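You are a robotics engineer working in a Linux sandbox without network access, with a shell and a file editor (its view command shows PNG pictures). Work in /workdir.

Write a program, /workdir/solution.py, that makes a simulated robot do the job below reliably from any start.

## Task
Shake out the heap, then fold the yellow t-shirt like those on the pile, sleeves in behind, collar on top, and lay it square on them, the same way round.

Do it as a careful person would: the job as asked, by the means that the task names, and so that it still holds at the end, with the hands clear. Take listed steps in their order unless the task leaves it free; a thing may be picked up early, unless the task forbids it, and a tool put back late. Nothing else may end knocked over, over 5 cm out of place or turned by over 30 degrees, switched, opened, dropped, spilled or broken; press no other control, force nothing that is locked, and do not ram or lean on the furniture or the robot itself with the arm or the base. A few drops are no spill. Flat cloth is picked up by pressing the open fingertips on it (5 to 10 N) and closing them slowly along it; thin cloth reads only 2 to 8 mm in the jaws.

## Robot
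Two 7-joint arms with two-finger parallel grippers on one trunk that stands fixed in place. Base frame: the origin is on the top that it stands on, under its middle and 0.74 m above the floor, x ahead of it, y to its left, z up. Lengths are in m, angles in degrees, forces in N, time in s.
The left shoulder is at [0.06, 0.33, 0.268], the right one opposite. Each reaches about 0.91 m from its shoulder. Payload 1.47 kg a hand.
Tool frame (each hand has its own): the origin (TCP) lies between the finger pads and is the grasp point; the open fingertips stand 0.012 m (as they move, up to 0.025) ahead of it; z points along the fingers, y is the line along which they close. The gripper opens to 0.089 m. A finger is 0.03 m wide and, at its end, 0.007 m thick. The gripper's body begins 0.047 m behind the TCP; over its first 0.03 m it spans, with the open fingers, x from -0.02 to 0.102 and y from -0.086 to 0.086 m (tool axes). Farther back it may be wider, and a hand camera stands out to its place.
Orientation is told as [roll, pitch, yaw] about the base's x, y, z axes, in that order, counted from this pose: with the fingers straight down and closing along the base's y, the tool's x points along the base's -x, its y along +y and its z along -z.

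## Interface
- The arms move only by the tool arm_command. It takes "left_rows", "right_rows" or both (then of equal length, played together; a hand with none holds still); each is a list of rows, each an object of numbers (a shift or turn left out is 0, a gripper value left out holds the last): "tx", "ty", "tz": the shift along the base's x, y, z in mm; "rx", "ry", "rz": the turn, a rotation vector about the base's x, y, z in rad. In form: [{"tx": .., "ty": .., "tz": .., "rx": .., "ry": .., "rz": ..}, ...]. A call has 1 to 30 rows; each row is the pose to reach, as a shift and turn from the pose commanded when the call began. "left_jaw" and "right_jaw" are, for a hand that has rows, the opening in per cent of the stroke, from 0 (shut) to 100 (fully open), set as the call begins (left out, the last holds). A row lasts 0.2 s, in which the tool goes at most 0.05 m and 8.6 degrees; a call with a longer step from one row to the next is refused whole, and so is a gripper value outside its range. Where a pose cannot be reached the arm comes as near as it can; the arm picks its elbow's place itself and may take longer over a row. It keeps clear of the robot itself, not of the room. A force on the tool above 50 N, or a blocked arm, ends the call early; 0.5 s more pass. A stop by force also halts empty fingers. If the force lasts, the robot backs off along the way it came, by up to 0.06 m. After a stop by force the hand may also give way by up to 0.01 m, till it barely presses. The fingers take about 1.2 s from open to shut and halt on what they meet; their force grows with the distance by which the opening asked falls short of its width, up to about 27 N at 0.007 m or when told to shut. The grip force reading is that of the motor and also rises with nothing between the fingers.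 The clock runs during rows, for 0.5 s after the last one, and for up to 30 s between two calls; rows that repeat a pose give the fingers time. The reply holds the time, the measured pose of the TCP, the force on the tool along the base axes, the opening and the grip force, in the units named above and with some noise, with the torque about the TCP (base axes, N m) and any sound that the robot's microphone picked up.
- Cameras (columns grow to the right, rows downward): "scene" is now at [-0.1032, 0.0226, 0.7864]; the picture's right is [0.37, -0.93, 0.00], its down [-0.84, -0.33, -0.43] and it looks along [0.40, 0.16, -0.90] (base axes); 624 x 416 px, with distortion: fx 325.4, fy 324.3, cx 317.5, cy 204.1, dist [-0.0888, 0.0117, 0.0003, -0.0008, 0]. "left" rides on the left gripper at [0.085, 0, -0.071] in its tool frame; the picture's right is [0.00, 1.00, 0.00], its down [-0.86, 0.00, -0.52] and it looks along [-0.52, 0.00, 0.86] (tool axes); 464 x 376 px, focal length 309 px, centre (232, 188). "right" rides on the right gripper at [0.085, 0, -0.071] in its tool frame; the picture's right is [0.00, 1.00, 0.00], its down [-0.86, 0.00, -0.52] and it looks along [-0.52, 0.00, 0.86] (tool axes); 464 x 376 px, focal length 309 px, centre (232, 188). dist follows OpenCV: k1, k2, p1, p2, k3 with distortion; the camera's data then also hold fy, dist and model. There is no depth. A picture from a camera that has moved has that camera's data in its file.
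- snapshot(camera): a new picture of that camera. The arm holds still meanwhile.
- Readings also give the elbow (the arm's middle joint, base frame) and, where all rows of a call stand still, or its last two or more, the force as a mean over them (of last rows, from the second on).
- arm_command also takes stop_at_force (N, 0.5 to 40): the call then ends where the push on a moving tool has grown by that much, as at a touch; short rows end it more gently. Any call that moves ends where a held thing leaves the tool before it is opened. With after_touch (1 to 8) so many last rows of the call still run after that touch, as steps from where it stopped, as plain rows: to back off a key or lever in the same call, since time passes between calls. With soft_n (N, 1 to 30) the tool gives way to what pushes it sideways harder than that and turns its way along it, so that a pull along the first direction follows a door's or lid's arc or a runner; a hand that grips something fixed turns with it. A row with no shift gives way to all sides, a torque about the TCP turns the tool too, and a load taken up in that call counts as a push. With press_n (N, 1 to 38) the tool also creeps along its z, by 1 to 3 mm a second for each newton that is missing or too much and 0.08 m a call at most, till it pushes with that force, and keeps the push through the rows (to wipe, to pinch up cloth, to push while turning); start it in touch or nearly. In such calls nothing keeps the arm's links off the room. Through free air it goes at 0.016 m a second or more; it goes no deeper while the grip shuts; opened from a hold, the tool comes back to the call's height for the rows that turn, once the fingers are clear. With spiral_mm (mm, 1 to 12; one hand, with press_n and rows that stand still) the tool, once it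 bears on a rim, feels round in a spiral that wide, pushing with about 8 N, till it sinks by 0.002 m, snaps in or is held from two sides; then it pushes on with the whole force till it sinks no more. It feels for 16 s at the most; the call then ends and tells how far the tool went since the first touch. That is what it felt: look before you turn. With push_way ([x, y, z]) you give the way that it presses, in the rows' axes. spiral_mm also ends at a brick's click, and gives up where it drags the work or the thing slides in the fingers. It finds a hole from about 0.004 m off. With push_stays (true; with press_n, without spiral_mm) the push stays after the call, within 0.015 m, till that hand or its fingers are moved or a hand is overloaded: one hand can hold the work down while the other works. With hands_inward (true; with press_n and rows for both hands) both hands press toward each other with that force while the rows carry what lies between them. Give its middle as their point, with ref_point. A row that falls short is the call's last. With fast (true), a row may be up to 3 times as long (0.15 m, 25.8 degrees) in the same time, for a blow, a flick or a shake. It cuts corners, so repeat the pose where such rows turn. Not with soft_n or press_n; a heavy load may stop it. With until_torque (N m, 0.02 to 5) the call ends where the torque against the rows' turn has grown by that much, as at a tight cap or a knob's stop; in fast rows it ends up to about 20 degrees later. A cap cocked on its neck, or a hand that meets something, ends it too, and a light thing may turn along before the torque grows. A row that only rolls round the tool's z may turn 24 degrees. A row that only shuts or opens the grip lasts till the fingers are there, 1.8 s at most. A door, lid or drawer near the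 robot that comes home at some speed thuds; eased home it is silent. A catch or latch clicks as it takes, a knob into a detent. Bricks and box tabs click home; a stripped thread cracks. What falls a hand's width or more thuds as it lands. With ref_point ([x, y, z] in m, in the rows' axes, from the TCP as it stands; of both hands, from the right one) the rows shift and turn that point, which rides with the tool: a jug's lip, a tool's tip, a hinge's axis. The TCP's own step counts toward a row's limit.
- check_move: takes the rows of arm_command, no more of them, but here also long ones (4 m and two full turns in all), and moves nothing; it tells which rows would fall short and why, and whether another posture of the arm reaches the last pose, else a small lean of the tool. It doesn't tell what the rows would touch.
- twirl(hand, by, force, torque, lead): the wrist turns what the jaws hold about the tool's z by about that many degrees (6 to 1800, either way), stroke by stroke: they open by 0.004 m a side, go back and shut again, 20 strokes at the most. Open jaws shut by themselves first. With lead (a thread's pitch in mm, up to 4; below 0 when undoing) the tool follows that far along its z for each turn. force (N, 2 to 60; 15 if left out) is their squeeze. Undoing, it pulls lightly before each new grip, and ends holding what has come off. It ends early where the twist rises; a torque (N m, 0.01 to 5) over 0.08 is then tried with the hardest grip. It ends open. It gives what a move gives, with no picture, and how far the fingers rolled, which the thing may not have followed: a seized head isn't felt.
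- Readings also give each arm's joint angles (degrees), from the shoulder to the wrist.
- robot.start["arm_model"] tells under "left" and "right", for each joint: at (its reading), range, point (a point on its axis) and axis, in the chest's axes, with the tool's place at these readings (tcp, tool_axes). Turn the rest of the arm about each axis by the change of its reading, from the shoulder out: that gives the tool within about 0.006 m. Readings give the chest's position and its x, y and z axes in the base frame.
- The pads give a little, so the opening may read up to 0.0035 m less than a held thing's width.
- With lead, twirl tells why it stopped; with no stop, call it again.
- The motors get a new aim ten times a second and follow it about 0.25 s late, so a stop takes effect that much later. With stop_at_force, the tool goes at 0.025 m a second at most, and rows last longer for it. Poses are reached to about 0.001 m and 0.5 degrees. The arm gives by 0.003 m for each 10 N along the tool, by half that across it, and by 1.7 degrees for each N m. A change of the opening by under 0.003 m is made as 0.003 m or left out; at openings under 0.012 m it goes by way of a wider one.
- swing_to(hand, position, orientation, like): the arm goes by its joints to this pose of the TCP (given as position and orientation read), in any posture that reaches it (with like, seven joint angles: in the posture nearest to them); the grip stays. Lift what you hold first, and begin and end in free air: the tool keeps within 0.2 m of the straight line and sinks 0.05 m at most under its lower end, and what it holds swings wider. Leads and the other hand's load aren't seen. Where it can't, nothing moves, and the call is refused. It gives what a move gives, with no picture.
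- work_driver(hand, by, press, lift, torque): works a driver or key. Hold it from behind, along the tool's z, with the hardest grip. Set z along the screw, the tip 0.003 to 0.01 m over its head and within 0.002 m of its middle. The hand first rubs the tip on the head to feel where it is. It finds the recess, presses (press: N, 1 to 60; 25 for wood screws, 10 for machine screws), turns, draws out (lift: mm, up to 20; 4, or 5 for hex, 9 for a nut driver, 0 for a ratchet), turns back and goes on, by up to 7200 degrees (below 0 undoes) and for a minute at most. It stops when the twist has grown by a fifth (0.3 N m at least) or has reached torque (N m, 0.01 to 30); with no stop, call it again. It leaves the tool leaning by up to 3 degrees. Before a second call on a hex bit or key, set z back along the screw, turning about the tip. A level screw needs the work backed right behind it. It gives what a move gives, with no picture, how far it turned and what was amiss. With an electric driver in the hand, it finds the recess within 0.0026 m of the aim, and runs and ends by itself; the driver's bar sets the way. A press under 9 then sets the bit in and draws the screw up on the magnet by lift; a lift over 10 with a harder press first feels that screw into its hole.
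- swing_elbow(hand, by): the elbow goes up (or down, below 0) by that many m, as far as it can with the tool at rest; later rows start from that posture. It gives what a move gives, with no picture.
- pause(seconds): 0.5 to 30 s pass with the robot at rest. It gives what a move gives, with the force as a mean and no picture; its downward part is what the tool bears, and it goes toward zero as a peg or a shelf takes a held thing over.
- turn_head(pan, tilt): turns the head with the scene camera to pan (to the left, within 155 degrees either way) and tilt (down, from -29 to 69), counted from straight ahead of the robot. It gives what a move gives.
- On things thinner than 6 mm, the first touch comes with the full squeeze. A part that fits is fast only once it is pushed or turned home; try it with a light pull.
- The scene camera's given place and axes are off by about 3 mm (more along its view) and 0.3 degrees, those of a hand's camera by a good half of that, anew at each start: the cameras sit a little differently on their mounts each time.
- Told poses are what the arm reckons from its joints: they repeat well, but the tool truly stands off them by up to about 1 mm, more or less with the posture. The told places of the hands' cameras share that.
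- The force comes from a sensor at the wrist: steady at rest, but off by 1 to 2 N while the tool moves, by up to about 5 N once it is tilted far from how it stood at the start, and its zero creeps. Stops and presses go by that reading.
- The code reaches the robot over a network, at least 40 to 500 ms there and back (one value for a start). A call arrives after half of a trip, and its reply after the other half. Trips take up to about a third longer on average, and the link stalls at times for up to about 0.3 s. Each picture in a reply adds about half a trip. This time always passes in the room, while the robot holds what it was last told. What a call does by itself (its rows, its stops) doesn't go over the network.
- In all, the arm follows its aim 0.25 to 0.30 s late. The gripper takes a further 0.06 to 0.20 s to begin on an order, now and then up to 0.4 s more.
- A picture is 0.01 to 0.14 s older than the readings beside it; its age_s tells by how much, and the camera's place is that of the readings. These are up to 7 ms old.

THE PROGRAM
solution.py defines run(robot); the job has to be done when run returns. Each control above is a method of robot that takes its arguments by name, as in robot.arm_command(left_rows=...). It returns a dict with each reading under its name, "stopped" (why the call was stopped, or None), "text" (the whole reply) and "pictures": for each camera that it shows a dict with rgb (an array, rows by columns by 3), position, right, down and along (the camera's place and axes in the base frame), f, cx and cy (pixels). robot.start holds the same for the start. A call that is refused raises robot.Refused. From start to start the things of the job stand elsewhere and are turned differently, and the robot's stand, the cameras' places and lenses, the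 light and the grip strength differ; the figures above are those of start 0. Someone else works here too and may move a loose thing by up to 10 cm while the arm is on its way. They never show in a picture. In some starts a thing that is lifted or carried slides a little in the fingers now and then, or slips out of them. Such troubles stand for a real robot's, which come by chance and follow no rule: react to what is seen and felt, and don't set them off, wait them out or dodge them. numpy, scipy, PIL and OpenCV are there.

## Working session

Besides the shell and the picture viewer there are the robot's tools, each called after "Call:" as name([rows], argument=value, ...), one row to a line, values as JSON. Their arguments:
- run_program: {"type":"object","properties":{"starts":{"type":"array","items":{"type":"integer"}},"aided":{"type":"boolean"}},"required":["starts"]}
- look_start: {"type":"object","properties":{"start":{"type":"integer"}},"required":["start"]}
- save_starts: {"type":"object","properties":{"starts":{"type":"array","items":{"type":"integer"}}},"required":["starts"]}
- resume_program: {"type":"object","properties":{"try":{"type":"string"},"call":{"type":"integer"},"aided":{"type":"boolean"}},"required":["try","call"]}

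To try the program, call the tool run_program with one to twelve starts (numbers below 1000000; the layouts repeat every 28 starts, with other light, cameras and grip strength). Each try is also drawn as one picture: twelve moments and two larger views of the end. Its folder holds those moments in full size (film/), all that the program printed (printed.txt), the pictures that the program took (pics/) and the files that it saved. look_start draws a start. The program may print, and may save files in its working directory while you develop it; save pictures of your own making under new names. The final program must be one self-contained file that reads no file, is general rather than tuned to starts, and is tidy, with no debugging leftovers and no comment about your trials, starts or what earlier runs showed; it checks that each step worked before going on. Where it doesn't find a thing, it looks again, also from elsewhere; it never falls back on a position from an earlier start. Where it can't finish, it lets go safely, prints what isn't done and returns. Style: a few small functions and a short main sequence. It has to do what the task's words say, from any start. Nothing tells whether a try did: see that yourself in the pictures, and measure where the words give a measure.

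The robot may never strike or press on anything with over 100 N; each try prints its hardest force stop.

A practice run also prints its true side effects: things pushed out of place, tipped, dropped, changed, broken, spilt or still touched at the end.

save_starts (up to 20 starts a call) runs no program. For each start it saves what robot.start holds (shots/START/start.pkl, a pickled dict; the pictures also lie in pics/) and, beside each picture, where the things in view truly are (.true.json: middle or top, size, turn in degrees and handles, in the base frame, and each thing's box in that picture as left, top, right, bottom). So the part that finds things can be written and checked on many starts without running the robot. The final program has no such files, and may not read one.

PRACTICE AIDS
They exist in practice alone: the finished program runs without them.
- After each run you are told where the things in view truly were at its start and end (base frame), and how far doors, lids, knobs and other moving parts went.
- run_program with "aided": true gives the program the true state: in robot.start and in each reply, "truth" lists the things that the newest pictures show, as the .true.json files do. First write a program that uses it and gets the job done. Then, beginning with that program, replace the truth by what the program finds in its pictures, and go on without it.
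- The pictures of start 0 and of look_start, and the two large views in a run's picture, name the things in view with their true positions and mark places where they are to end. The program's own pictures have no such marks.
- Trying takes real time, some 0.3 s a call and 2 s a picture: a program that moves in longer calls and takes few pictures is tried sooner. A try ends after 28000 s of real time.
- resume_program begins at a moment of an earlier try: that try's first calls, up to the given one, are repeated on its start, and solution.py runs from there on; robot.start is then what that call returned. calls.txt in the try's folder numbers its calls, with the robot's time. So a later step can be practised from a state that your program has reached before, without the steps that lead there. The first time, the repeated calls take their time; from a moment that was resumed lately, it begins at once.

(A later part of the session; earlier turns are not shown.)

View /workdir/tmp/a.png

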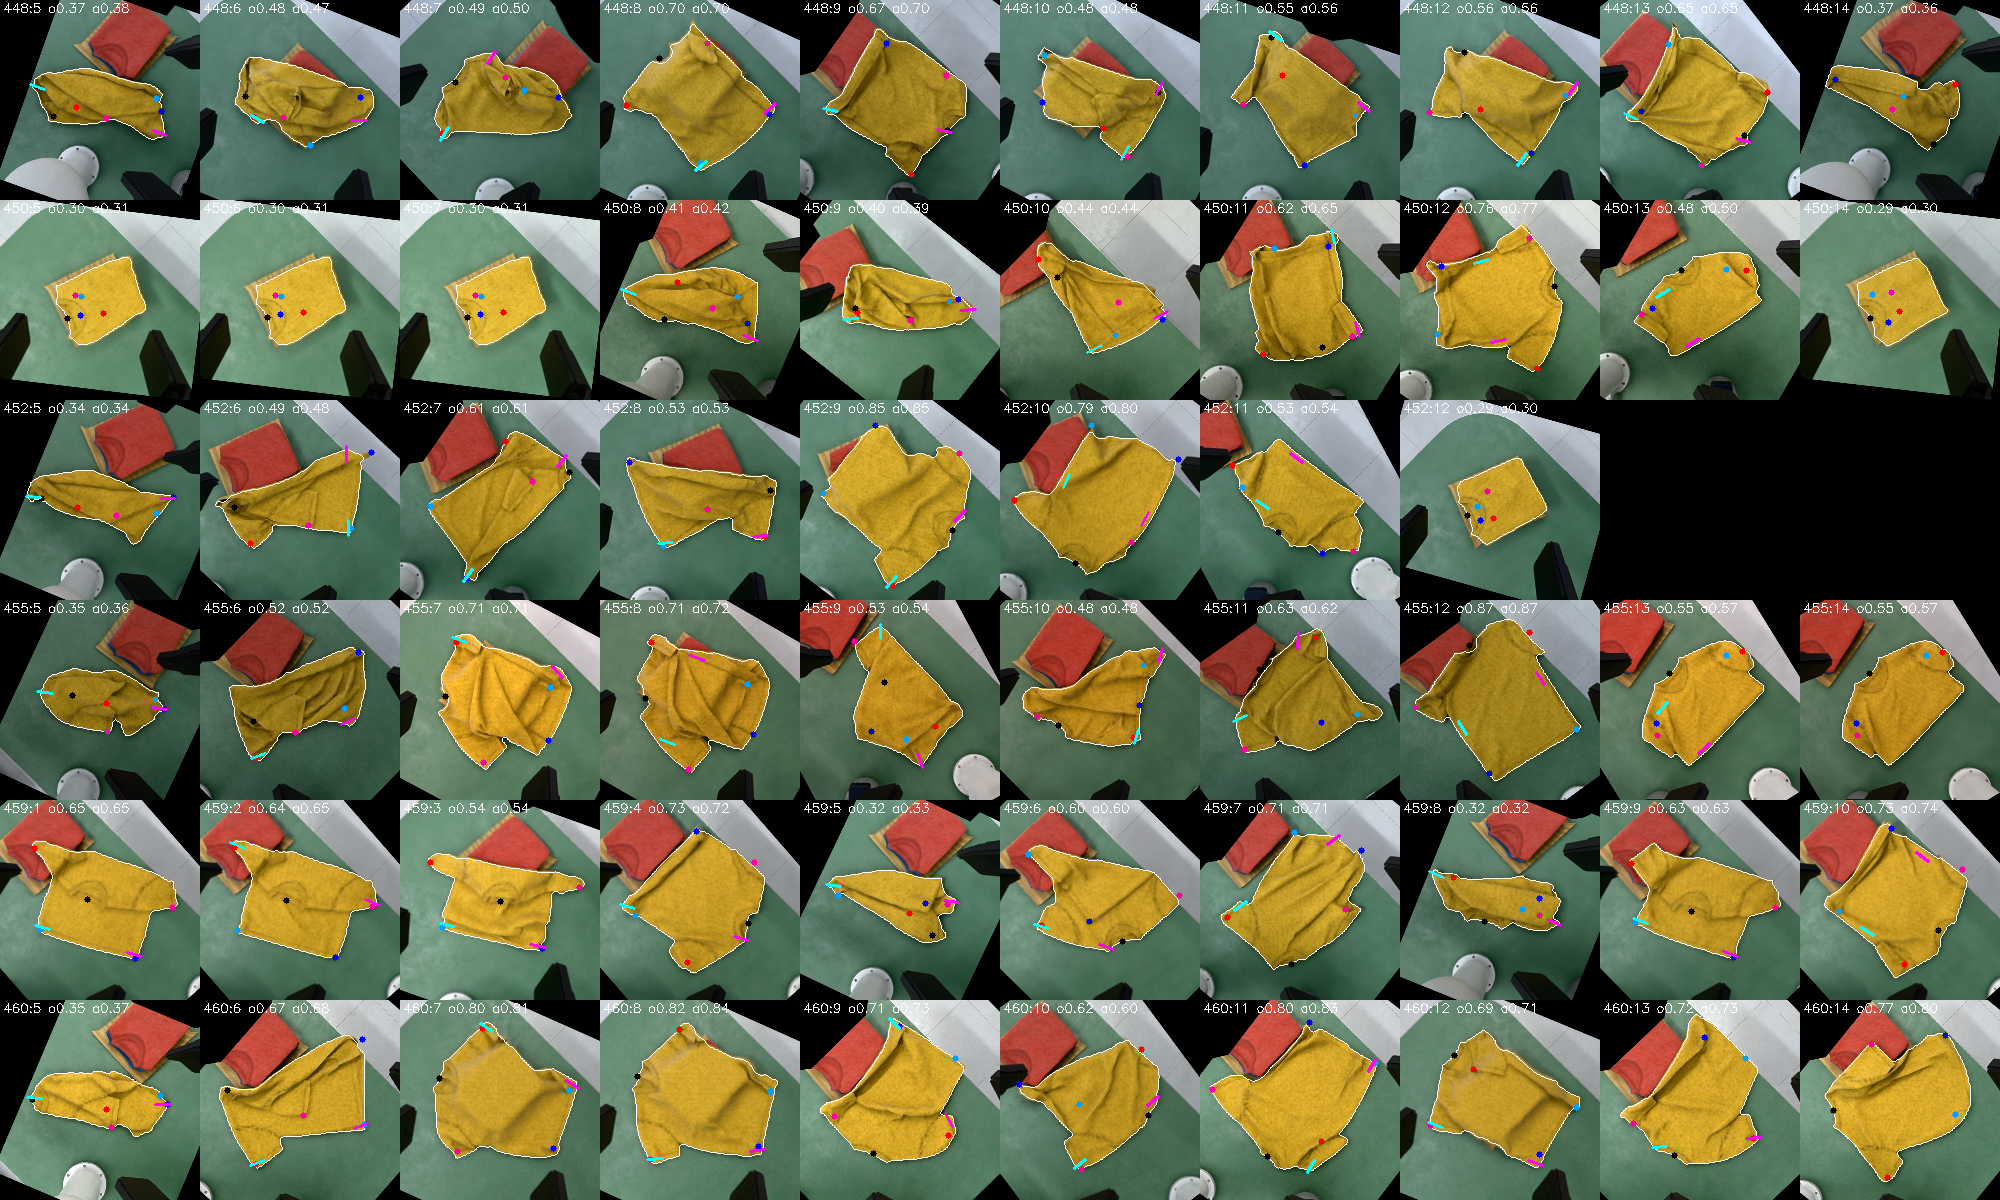

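View /workdir/tmp/b.png

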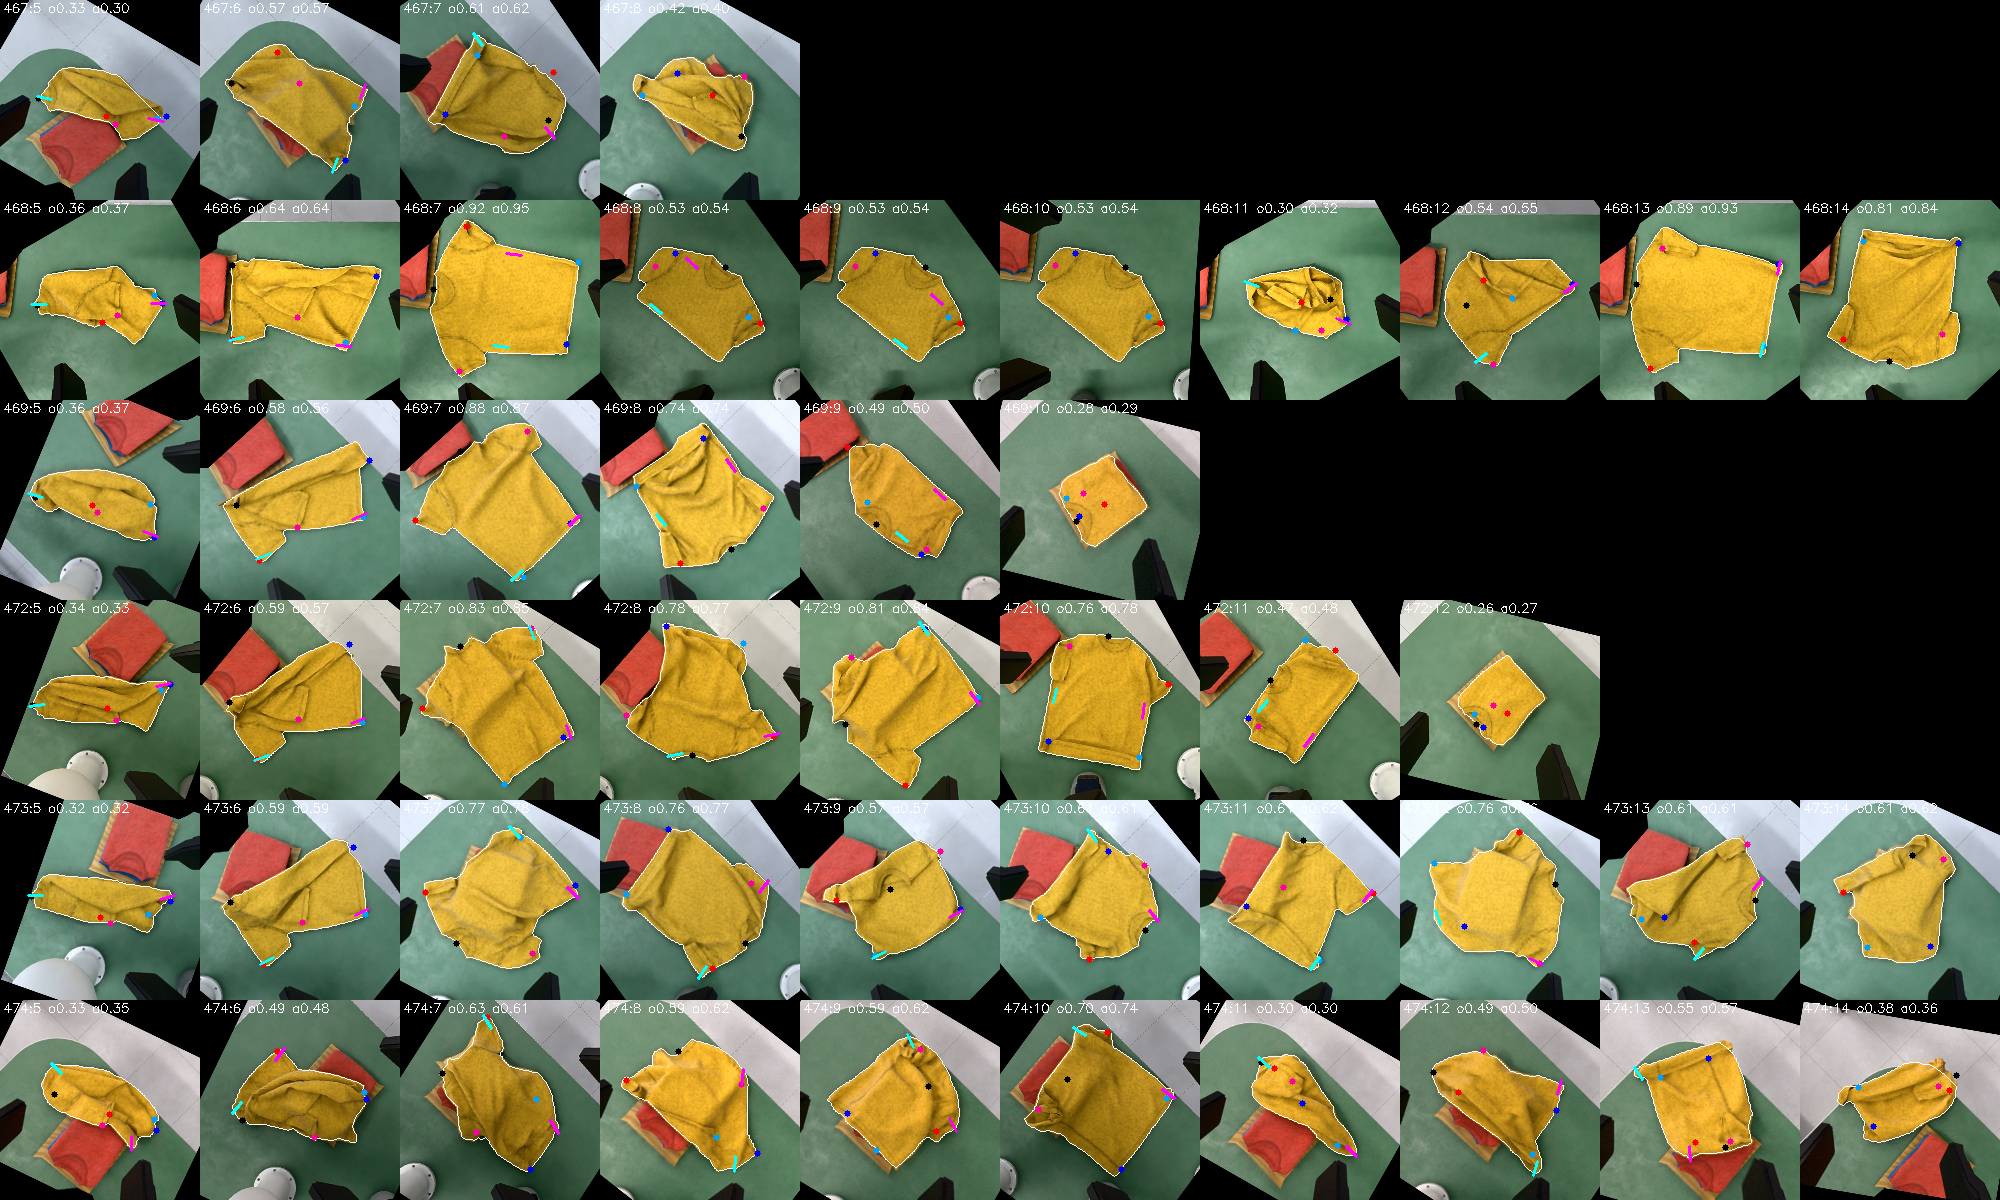

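```bash
cd /workdir; cat tmp/build.sh; wc -l src/*; cat src/a_base.py src/b_arms.py
```

```text
#!/bin/bash
# usage: build.sh exp|dev|final
cd /workdir
case $1 in
 exp) cat src/{a_base,b_arms,c_see,d_steps,harness,exp}.py > solution.py;;
 dev) cat src/{a_base,b_arms,c_see,d_steps,e_main,harness,devrun}.py > solution.py;;
 final) cat src/{a_base,b_arms,c_see,d_steps,e_main}.py > solution.py;;
esac
cat src/{a_base,b_arms,c_see,d_steps}.py > tmp/m.py; [ -f src/e_main.py ] && cat src/e_main.py >> tmp/m.py
python3 -m py_compile solution.py && wc -l solution.py
[ "$1" = exp2 ] && cat src/{a_base,b_arms,c_see,d_steps,e_main,harness,exp2,devrun}.py > solution.py && python3 -m py_compile solution.py
true
[ "$1" = res ] && cat src/{a_base,b_arms,c_see,d_steps,e_main,harness,$2,res}.py > solution.py && python3 -m py_compile solution.py
true
[ "$1" = with ] && cat src/{a_base,b_arms,c_see,d_steps,e_main,harness,stereo,$2,devrun}.py > solution.py && python3 -m py_compile solution.py
true
  115 src/a_base.py
  171 src/b_arms.py
  220 src/c_see.py
  497 src/d_steps.py
    9 src/devrun.py
   56 src/e_main.py
   42 src/exp.py
   15 src/exp10.py
    9 src/exp11.py
   26 src/exp2.py
    8 src/exp3.py
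   31 src/exp3s.py
    7 src/exp4.py
    5 src/exp5.py
   40 src/exp6.py
   41 src/exp7.py
    5 src/exp8.py
    4 src/exp9.py
   73 src/harness.py
   16 src/res.py
   13 src/stereo.py
 1403 total
"""Shake out a t-shirt, fold it like those on the pile and lay it square on them.

Every step is one two-handed hold: pinch the cloth at two spots, let it hang, lay it down.
Held by its corners the shirt is spread face up; held across its middle it falls in half;
held along one side crease that side drops behind, and the other side is turned under as the
shirt is laid on the pile.

Lengths are in m and angles in degrees. A pose on the table is (x, y, angle); points given
in a pose's frame are (along, across). A chart is an array over GRID, seen from above.
"""
from collections import namedtuple
from contextlib import suppress
from itertools import combinations, product

import cv2
import numpy as np
from scipy.spatial.transform import Rotation

HANDS = ("left", "right")
SIDE = {"left": 1, "right": -1}
SHOULDER = {hand: np.array([0.06, 0.33 * SIDE[hand], 0.268]) for hand in HANDS}
TIP = 0.024                     # fingertips ahead of the TCP
CAMERA = np.array([0.085, 0, -0.071 - TIP])     # hand camera from the fingertips, tool axes
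CAMERA_TILT = 31
HOVER = 0.16                    # fingertip height that clears everything on the table
HOLDS = 36                      # the most that the job may take
STAGE = np.array([0.33, 0.0])   # where the shirt is shaken
HIGH = 0.5                      # fingertip height at which the shirt hangs clear of the pile

LENGTH, WIDTH, AREA = 0.44, 0.32, 0.148         # the shirt, spread flat
PILE_LENGTH, PILE_WIDTH, PILE_TOP = 0.229, 0.189, 0.05
BOARD_WIDTH = 0.22
SEAM_TO_FOLD = 0.16             # from the bottom of the collar's seam to the fold across
CREASE = 0.087                  # from the shirt's middle to a side crease
WAY_OVER_PILE = [                # of the held crease: across the pile, height above it, twist
    (0.075, 0.33, 4), (0.025, 0.24, 4), (-0.135, 0.175, 4), (-0.1, 0.18, 4), (0.048, 0.028, 0), (0.068, 0.018, 0)]

CELL = 0.002
XS, YS = np.arange(-0.2, 0.95, CELL), np.arange(-0.65, 0.75, CELL)
GRID = np.stack(np.meshgrid(XS, YS, indexing="ij"), axis=-1)


class Setback(Exception):
    """A step did not work."""


# ---------------------------------------------------------------- geometry

def unit(angle):
    return np.array([np.cos(np.radians(angle)), np.sin(np.radians(angle))])


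def azimuth(vector):
    return float(np.degrees(np.arctan2(vector[1], vector[0])))


def wrap(angle):
    return (angle + 180) % 360 - 180


def length(vectors):
    return np.linalg.norm(vectors, axis=-1)


def axes(angle):
    return np.array([unit(angle), unit(angle + 90)])


def place(pose, points):
    """From the pose's frame to the base frame."""
    return np.asarray(points) @ axes(pose[2]) + pose[:2]


def local(pose, points):
    """From the base frame to the pose's frame."""
    return (np.asarray(points) - pose[:2]) @ axes(pose[2]).T


def lattice(along, across):
    return np.stack(np.meshgrid(along, across, indexing="ij"), axis=-1)


def at(chart, points):
    """The chart's values at these points."""
    cells = np.rint((np.asarray(points) - GRID[0, 0]) / CELL).astype(int)
    return chart[np.clip(cells[..., 0], 0, len(XS) - 1), np.clip(cells[..., 1], 0, len(YS) - 1)]


def blur(chart, sigma):
    return cv2.GaussianBlur(chart.astype(np.float32), (0, 0), sigma / CELL)


def depth_inside(mask):
    """Distance from the mask's border, negative outside."""
    inner, outer = (cv2.distanceTransform(m.astype(np.uint8), cv2.DIST_L2, 5) for m in (mask, ~mask))
    return (inner - outer) * CELL


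def lack(value, wanted, scale):
    """A cost that grows as the value falls short of the wanted one."""
    return (np.maximum(wanted - value, 0) / scale) ** 2


def cheapest_pose(terms, centre, radius, step, angles, angle_cost=lambda angle: 0):
    """The pose with the least cost, and that cost; each term is (chart, points), taken as a mean."""
    shifts = np.arange(-radius, radius + step / 2, step)
    origins = lattice(shifts, shifts).reshape(-1, 1, 2) + centre
    best, least = None, np.inf
    for angle in angles:
        cost = angle_cost(angle) + sum(at(chart, origins + np.reshape(points, (-1, 2)) @ axes(angle)).mean(axis=1)
                                       for chart, points in terms)
        if cost.min() < least:
            best, least = np.array([*origins[cost.argmin(), 0], angle]), float(cost.min())
    return best, least


# ---------------------------------------------------------------- moving

def wrist_span(hand, tip, lean):
    """How far from the shoulder the wrist has to be for this fingertip place and lean."""
    tilt = np.radians(length(lean))
    pointing = np.array([*unit(azimuth(lean)) * np.sin(tilt), -np.cos(tilt)])
    arm = tip - (TIP + 0.247) * pointing - SHOULDER[hand]
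    along = arm @ pointing
    return np.hypot(along, length(arm - along * pointing) - 0.076)


def reachable_lean(hand, tip, lean):
    """The wished lean, changed as far as a very near or very far place demands."""
    radial = (tip - SHOULDER[hand])[:2]
    outward = radial / length(radial)
    most_outward = np.interp(length(radial), (0.1, 0.23, 0.3, 0.4), (-39, 0, 35, 90))
    lean = lean - outward * max(0, lean @ outward - most_outward)
    for share in np.linspace(0, 1, 101):
        changed = lean + (85 * outward - lean) * share
        if wrist_span(hand, tip, changed) <= 0.615:
            break
    return changed


def lean_rotation(lean):
    return Rotation.from_rotvec([lean[1], -lean[0], 0], degrees=True)


def tool_rotation(turn, lean):
    return lean_rotation(lean) * Rotation.from_euler("xz", [180, turn], degrees=True)


def tool_pose(hand, way):
    rotation = tool_rotation(way[3], reachable_lean(hand, way[:3], way[4:]))
    return way[:3] - rotation.apply([0, 0, TIP]), rotation


def wrist_turn(hand, point, turn):
    """How far the camera's side is turned from pointing away from the arm's foot."""
    return wrap(turn - azimuth(point[:2] - SHOULDER[hand][:2]))


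class Arms:
    """Moves the hands along way points: fingertip x, y, z, the side that the hand's camera
    is on (an azimuth), and the lean of the fingers toward x and y."""

    TOLD_ZERO = Rotation.from_euler("y", 180, degrees=True)

    def __init__(self, robot):
        self.robot, self.reading, self.pose, self.way = robot, robot.start, {}, {}
        self.sync(HANDS)

    def sync(self, hands):
        """Go on from where the hands truly are."""
        for hand in hands:
            position = np.array(self.reading[hand + "_position"], float)
            rotation = Rotation.from_euler("xyz", self.reading[hand + "_orientation"], degrees=True) * self.TOLD_ZERO
            pointing = rotation.apply([0, 0, 1])
            lean = unit(azimuth(pointing)) * np.degrees(np.arccos(np.clip(-pointing[2], -1, 1)))
            turn = azimuth((lean_rotation(lean).inv() * rotation).apply([1, 0, 0]))
            self.pose[hand] = position, rotation
            self.way[hand] = np.array([*position + TIP * pointing, turn, *lean])

    def holds(self, hand):
        return 0.001 < self.reading[hand + "_finger_gap"] < 0.03

    def pair(self):
        """The middle between the fingertips, the azimuth from right to left, and their distance."""
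        left, right = (self.way[hand][:3] for hand in HANDS)
        return (left + right) / 2, 90 + wrap(azimuth(left - right) - 90), length((left - right)[:2])

    def rows(self, hand, ways):
        position, rotation = self.pose[hand]
        poses = [tool_pose(hand, np.array(way, float)) for way in ways]
        steps = [[*(p - position) * 1000, *(r * rotation.inv()).as_rotvec()] for p, r in poses]
        return [dict(zip(("tx", "ty", "tz", "rx", "ry", "rz"), map(float, step))) for step in steps]

    def can_reach(self, hand, way):
        return "fall short" not in self.robot.check_move(**{hand + "_rows": self.rows(hand, [way])})["text"]

    def play(self, ways, jaw=None, **options):
        """One row for each way point."""
        for first in range(0, len(next(iter(ways.values()))), 30):
            call = dict(options)
            for hand, points in ways.items():
                call[hand + "_rows"] = self.rows(hand, points[first:first + 30])
                if jaw is not None:
                    call[hand + "_jaw"] = jaw
                self.way[hand] = np.array(points[first:first + 30][-1])
                self.pose[hand] = tool_pose(hand, self.way[hand])
            with suppress(self.robot.Refused):
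                self.reading = self.robot.arm_command(**call)
            missed = max(length(self.reading[hand + "_position"] - self.pose[hand][0]) for hand in ways)
            if missed > 0.003 or self.reading["stopped"]:
                self.sync(ways)
            if "press_n" in options or ("stop_at_force" in options and self.reading["stopped"]):
                return
            if missed > 0.025 or self.reading["stopped"]:
                raise Setback("a move of the arms fell short")

    def move(self, paths, step=0.042, **options):
        """Straight from way point to way point, the hands in step; what a point leaves out is kept."""
        rows, last = {hand: [] for hand in paths}, {hand: self.way[hand] for hand in paths}
        shares = np.linspace(0, 1, 31)
        for points in zip(*(np.atleast_2d(path) for path in paths.values())):
            goal = {hand: np.array([*point, *last[hand][len(point):]]) for hand, point in zip(paths, points)}
            effort = np.full(30, 1e-6)
            for hand in paths:
                poses = [tool_pose(hand, last[hand] + (goal[hand] - last[hand]) * share) for share in shares]
                effort = np.maximum(effort, [max(length(p - q) / step, np.degrees((r * s.inv()).magnitude()) / 6.5)
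                                             for (p, r), (q, s) in zip(poses, poses[1:])])
            total = np.r_[0, np.cumsum(effort)]
            for share in np.interp(np.linspace(0, total[-1], int(np.ceil(total[-1])) + 1)[1:], total, shares):
                for hand in paths:
                    rows[hand].append(last[hand] + (goal[hand] - last[hand]) * share)
            last = goal
        self.play(rows, **options)

    def shift(self, hands, by, **options):
        self.move({hand: self.way[hand][:3] + by for hand in hands}, **options)

    def stay(self, hands, rows, **options):
        self.play({hand: [self.way[hand]] * rows for hand in hands}, **options)

    def carry(self, path, **options):
        """Both hands as a pair through (x, y, z, azimuth of their line, span), leaning to keep the wrists apart."""
        middle, start_line, span = self.pair()
        paths, last = {hand: [] for hand in HANDS}, np.array([*middle, start_line, span])
        for goal in path:
            goal = np.array([*goal, *last[len(goal):]])
            for x, y, z, line, span in np.linspace(last, goal, int(abs(goal[3] - last[3]) / 15) + 2)[1:]:
                leftward = unit(azimuth((x, y)) + 90)
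                apart = max(0.185 - span, 0) * unit(line) + max(0.05 - span * unit(line) @ leftward, 0) * leftward
                for hand, side in SIDE.items():
                    spot = (x, y) + side * span / 2 * unit(line)
                    paths[hand].append([*spot, z, self.way[hand][3] + line - start_line, *-side * 130 * apart])
            last = goal
        self.move(paths, **options)

    def swing(self, hand, way):
        """Take an empty hand through free air to the way point, elbow up; False if there is no way."""
        position, rotation = tool_pose(hand, np.array(way, float))
        bearing = azimuth(position - SHOULDER[hand])
        like = [-SIDE[hand] * bearing, 0, 0, 100, 0, 80, SIDE[hand] * wrist_turn(hand, position, way[3])]
        orientation = (rotation * self.TOLD_ZERO).as_euler("xyz", degrees=True)
        try:
            self.reading = self.robot.swing_to(hand=hand, position=position.tolist(),
                                               orientation=orientation.tolist(), like=list(map(float, like)))
        except self.robot.Refused:
            return False
        self.sync([hand])
        return length(self.pose[hand][0] - position) < 0.01

    def raise_elbows(self):
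        """Near its own foot an arm lets its elbow sink sideways; bring it back up."""
        for hand in HANDS:
            if abs(self.reading[hand + "_joint angles"][2]) > 25:
                with suppress(self.robot.Refused):
                    self.reading = self.robot.swing_elbow(hand=hand, by=0.2)

    def park(self, hands=HANDS):
        """Out of the scene camera's view of the table, with open fingers."""
        for hand in [*hands, hands[0]]:
            rest = np.array([0.18, 0.68 * SIDE[hand], 0.3])
            if length(self.way[hand][:3] - rest) > 0.02:
                self.swing(hand, [*rest, 70 * SIDE[hand], 0, 0])

    def picture(self, camera):
        return self.robot.snapshot(camera=camera)["pictures"][camera]
```

```bash
cd /workdir; cat src/c_see.py
```

```text
# ---------------------------------------------------------------- seeing

def mirrored(*half):
    """A line that is symmetric about its frame's first axis, from one half of its corners."""
    return np.array([*half, *[(along, -across) for along, across in reversed(half) if across]])


PILE_OUTLINE = [mirrored((-0.106, 0), (-0.106, 0.08), (-0.09, 0.087), (0.088, 0.09), (0.111, 0.05), (0.102, 0.02))]
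FLAT_OUTLINE = [mirrored((0.17, 0.132), (0.22, 0.052), (0.207, 0)), mirrored((0, -0.154), (-0.21, -0.154))]
HALF_OUTLINE = [mirrored((0.04, -0.16), (0, -0.16)), mirrored((0.232, 0.053), (0.219, 0))]

Shirt = namedtuple("Shirt", "mask view picture")


def from_above(picture, heights):
    """The picture's colours on a surface of these heights, as a chart; black where it doesn't show it."""
    rays = np.dstack([GRID, np.broadcast_to(heights, GRID.shape[:2])]) - picture["position"]
    ahead = np.maximum(rays @ picture["along"], 1e-3)
    x, y = rays @ picture["right"] / ahead, rays @ picture["down"] / ahead
    k1, k2, p1, p2, k3 = picture.get("dist", np.zeros(5))
    r = np.minimum(x * x + y * y, 3)
    radial = 1 + k1 * r + k2 * r ** 2 + k3 * r ** 3
    column = picture["cx"] + picture["f"] * (x * radial + 2 * p1 * x * y + p2 * (r + 2 * x * x))
    row = picture["cy"] + picture.get("fy", picture["f"]) * (y * radial + p1 * (r + 2 * y * y) + 2 * p2 * x * y)
    return cv2.remap(picture["rgb"].astype(np.float32), column.astype(np.float32), row.astype(np.float32),
                     cv2.INTER_LINEAR)


def tidy(mask):
    """Without specks, thin strips and cracks."""
    mask = mask.astype(np.uint8)
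    for operation, size in ((cv2.MORPH_OPEN, 7), (cv2.MORPH_CLOSE, 7)):
        mask = cv2.morphologyEx(mask, operation, cv2.getStructuringElement(cv2.MORPH_ELLIPSE, (size, size)))
    return mask > 0


def contour_of(mask):
    """The outer border of the mask's largest piece, as cells."""
    contours = cv2.findContours(mask.astype(np.uint8), cv2.RETR_EXTERNAL, cv2.CHAIN_APPROX_NONE)[0]
    return max(contours, key=cv2.contourArea) if contours else np.zeros((1, 1, 2), np.int32)


def filled(contour):
    return cv2.fillPoly(np.zeros(GRID.shape[:2], np.uint8), [contour], 1) > 0


def centre_of(mask):
    return GRID[mask].mean(axis=0)


def area_of(mask):
    return mask.sum() * CELL ** 2


def extent(mask, pose, axis, middle, half_width):
    """From where to where the mask reaches along one axis of the pose, within a band of the other."""
    points = local(pose, GRID[mask])
    band = points[np.abs(points[:, 1 - axis] - middle) < half_width, axis]
    return np.array([band.min(), band.max()] if len(band) else [0.0, 0.0])


def is_green(view):
    red, green, blue = np.moveaxis(view, -1, 0)
    return tidy((green > 1.12 * red) & (green > 1.05 * blue) & (green > 30))


def is_red(view):
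    red, green, blue = np.moveaxis(view, -1, 0)
    return tidy((green < 0.6 * red) & (green - blue < 0.3 * (red - blue)) & (blue < 0.65 * red) & (red > 60))


def is_yellow(view, site):
    """The shirt's colour. The board under the pile is redder than the cloth, and paler at the same brightness."""
    red, green, blue = (blur(channel, 0.0015) + 1 for channel in np.moveaxis(view, -1, 0))
    hue = (green - blue) / np.maximum(red - blue, 1)
    rough = (site.from_edge > -0.02) & (blue < 0.68 * red) & (hue > 0.55) & (hue < 1.05) & (red > 30)
    core = depth_inside(rough) > 0.015
    if not core.any():
        return core
    vivid = red / np.median(red[core]) - 1.8 * (blue / red - np.median((blue / red)[core]))
    like_cloth = (hue > min(np.percentile(hue[core], 30), 0.76) - 0.055) & (vivid > 0.56)
    sure = tidy(rough & (like_cloth | (np.abs(site.from_pile) > 0.032)))
    return tidy(sure | rough & (depth_inside(depth_inside(sure) > -0.025) > 0.025))


def is_hidden(view):
    """Outside the picture or behind the black fingers."""
    return depth_inside(tidy(view.max(axis=-1) < 42)) > -0.006


def fit_outline(mask, lines, radius, known=True, angles=range(0, 360, 5)):
    """The pose at which the mask's border best follows the lines (drawn clockwise), and the share that does."""
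    inner, outer = [], []
    for line in lines:
        for start, end in zip(line, line[1:]):
            inward = unit(azimuth(end - start) - 90)
            for point in np.linspace(start, end, int(length(end - start) / 0.015) + 3)[1:-1]:
                inner += [point + inward * gap for gap in (0.004, 0.012, 0.025)]
                outer += [point - inward * gap for gap in (0.004, 0.012, 0.025)]
    chart = blur(np.where(known, mask - 0.5, 0), 0.003)
    terms = [(-chart, inner), (chart, outer)]
    pose, _ = cheapest_pose(terms, centre_of(mask), radius, 0.008, angles)
    pose, cost = cheapest_pose(terms, pose[:2], 0.008, 0.001, pose[2] + np.arange(-4, 4.1, 0.5))
    return pose, -cost


def find_seam(view, mask, pose, along):
    """The bottom of the dark seam round the front of the neck, near this point of the pose, and how clear it is."""
    brightness = np.log(view.sum(axis=-1) + 10)
    dark = np.clip((blur(brightness, 0.005) - blur(brightness, 0.0012)) / 0.03, -1, 1) * (depth_inside(mask) > 0.005)
    turns = np.radians(np.linspace(-70, 70, 29))
    seam, cost = min((cheapest_pose([(-dark, np.c_[depth * (1 - np.cos(turns)), width * np.sin(turns)])],
                                    place(pose, (along, 0)), 0.036, 0.0015, pose[2] + np.arange(-16, 17, 4))
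                      for depth, width in ((0.063, 0.057), (0.052, 0.06), (0.07, 0.05))), key=lambda fit: fit[1])
    return local(pose, place(seam, (0.055, 0))) - (0.055, 0), -cost


def close_picture(arms, spot, height):
    """A hand camera's picture from straight above the spot, or None if no hand gets there."""
    for hand in sorted(HANDS, key=lambda hand: abs(length(spot - SHOULDER[hand][:2]) - 0.45)):
        for turn in azimuth(spot - SHOULDER[hand][:2]) + np.array([0, -40, 40]):
            lean = unit(turn) * CAMERA_TILT
            tip = np.array([*spot - unit(turn) * 0.07 * height, height]) - tool_rotation(turn, lean).apply(CAMERA)
            if length(reachable_lean(hand, tip, lean) - lean) < 8 and arms.swing(hand, [*tip, turn, *lean]):
                if arms.reading[hand + "_finger_gap"] < 0.085:
                    arms.stay([hand], 1, jaw=100)
                picture = arms.picture(hand)
                arms.park([hand])
                return picture
    return None


class Site:
    """The table and the pile, and what it costs to lay cloth, hold a hand or pinch at each place."""

    def __init__(self, arms):
        self.arms, self.slid, self.barred = arms, 0.0, []
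        arms.park()
        for pan, tilt in ((10, 64), (35, 55), (-25, 55)):
            arms.robot.turn_head(pan=pan, tilt=tilt)
            scene = arms.picture("scene")
            self.table = filled(cv2.convexHull(contour_of(is_green(from_above(scene, 0)))))
            self.pile = self.pile_in(scene)
            if self.pile is not None:
                self.measure_pile()
                return
        raise Setback("the pile was not found")

    def pile_in(self, picture):
        """The pose of the pile's top shirt, pointing to its collar, if the picture shows it."""
        view = from_above(picture, PILE_TOP - 0.005)
        red = filled(contour_of(is_red(view) & self.table))
        if area_of(red) < 0.03:
            return None
        pose, match = fit_outline(red, PILE_OUTLINE, 0.024)
        turned = np.array([*place(pose, (0.005, 0)), pose[2] + 180])
        return max(pose, turned, key=lambda pose: find_seam(view, red, pose, 0.045)[1]) if match > 0.7 else None

    def measure_pile(self):
        """Fix the pile's pose from a close picture."""
        picture = close_picture(self.arms, self.pile[:2], 0.42)
        exact = self.pile_in(picture) if picture else None
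        if exact is not None:
            self.pile = exact
        self.draw_charts()

    def draw_charts(self):
        on_pile = (np.abs(local(self.pile, GRID)) < (PILE_LENGTH / 2, PILE_WIDTH / 2)).all(axis=-1)
        self.from_pile, self.from_edge = -depth_inside(on_pile), depth_inside(self.table)
        self.drape = PILE_TOP * np.clip(1 - self.from_pile / 0.04, 0, 1)
        self.floor = 0.01 + (PILE_TOP + 0.01) * np.clip(1 - (self.from_pile - 0.035) / 0.03, 0, 1)
        from_post = length(GRID - (0.01, 0))
        from_foot = {hand: length(GRID - SHOULDER[hand][:2]) for hand in HANDS}
        on_robot = (from_post < 0.075) | (np.minimum(*from_foot.values()) < 0.085)
        overhang = 1.5 * ~self.table + lack(self.from_edge, 0, 0.06)
        self.cloth_cost = blur(overhang + 2.0 * (self.from_pile < 0.02) + 8.0 * on_robot, 0.01)
        ground = np.minimum(lack(self.from_pile, 0.1, 0.04), 4) + np.minimum(lack(self.from_edge, 0.05, 0.028), 6)
        self.hand_cost, self.pinch_cost = {}, {}
        for hand, other in zip(HANDS, reversed(HANDS)):
            far = lack(-from_foot[hand], -0.55, 0.3)
            self.hand_cost[hand] = (lack(from_foot[hand], 0.2, 0.05) + lack(from_foot[other], 0.23, 0.05)
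                                    + lack(from_post, 0.16, 0.05) + lack(GRID[..., 0], 0.08, 0.05) + far)
            self.pinch_cost[hand] = (lack(from_foot[hand], 0.25, 0.04) + lack(from_foot[other], 0.28, 0.06)
                                     + lack(from_foot[other], 0.255, 0.02).clip(max=4)
                                     + lack(from_post, 0.18, 0.05) + lack(-from_foot[hand], -0.77, 0.025)
                                     + 2 * far + ground)
        for hand, spot in self.barred:
            self.pinch_cost[hand] += 20 * (length(GRID - spot) < 0.035)

    def bar(self, pinches):
        """Keep away from the harder of two pinches that the hands could not get to."""
        hand = max(HANDS, key=lambda hand: at(self.pinch_cost[hand], pinches[hand][:2]))
        self.barred.append((hand, pinches[hand][:2]))
        self.draw_charts()

    def look(self):
        """The shirt as it lies now. Also follows the pile, should it have been moved."""
        self.arms.park()
        picture = self.arms.picture("scene")
        pile = self.pile_in(picture)
        if pile is not None and length(pile[:2] - self.pile[:2]) > 0.025:
            self.pile = pile
            self.measure_pile()
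        view = from_above(picture, self.drape + 0.005)
        self.bare = depth_inside(is_green(from_above(picture, 0))) > 0.006
        mask = filled(contour_of(is_yellow(view, self)))
        if area_of(mask) < 0.005:
            raise Setback("the shirt is not to be seen on the table")
        close = close_picture(self.arms, centre_of(mask), 0.45 if area_of(mask) < 0.06 else 0.54)
        if close:
            picture, view = close, from_above(close, self.drape + 0.005)
            mask = filled(contour_of(tidy(is_yellow(view, self) | is_hidden(view) & mask)))
        return Shirt(mask, view, picture)

    def check_unmoved(self):
        """No cloth may lie where the last look showed the bare table."""
        view = from_above(self.arms.picture("scene"), 0)
        if area_of((is_yellow(view, self) | is_red(view)) & self.bare) > 0.001:
            raise Setback("something was moved")
```

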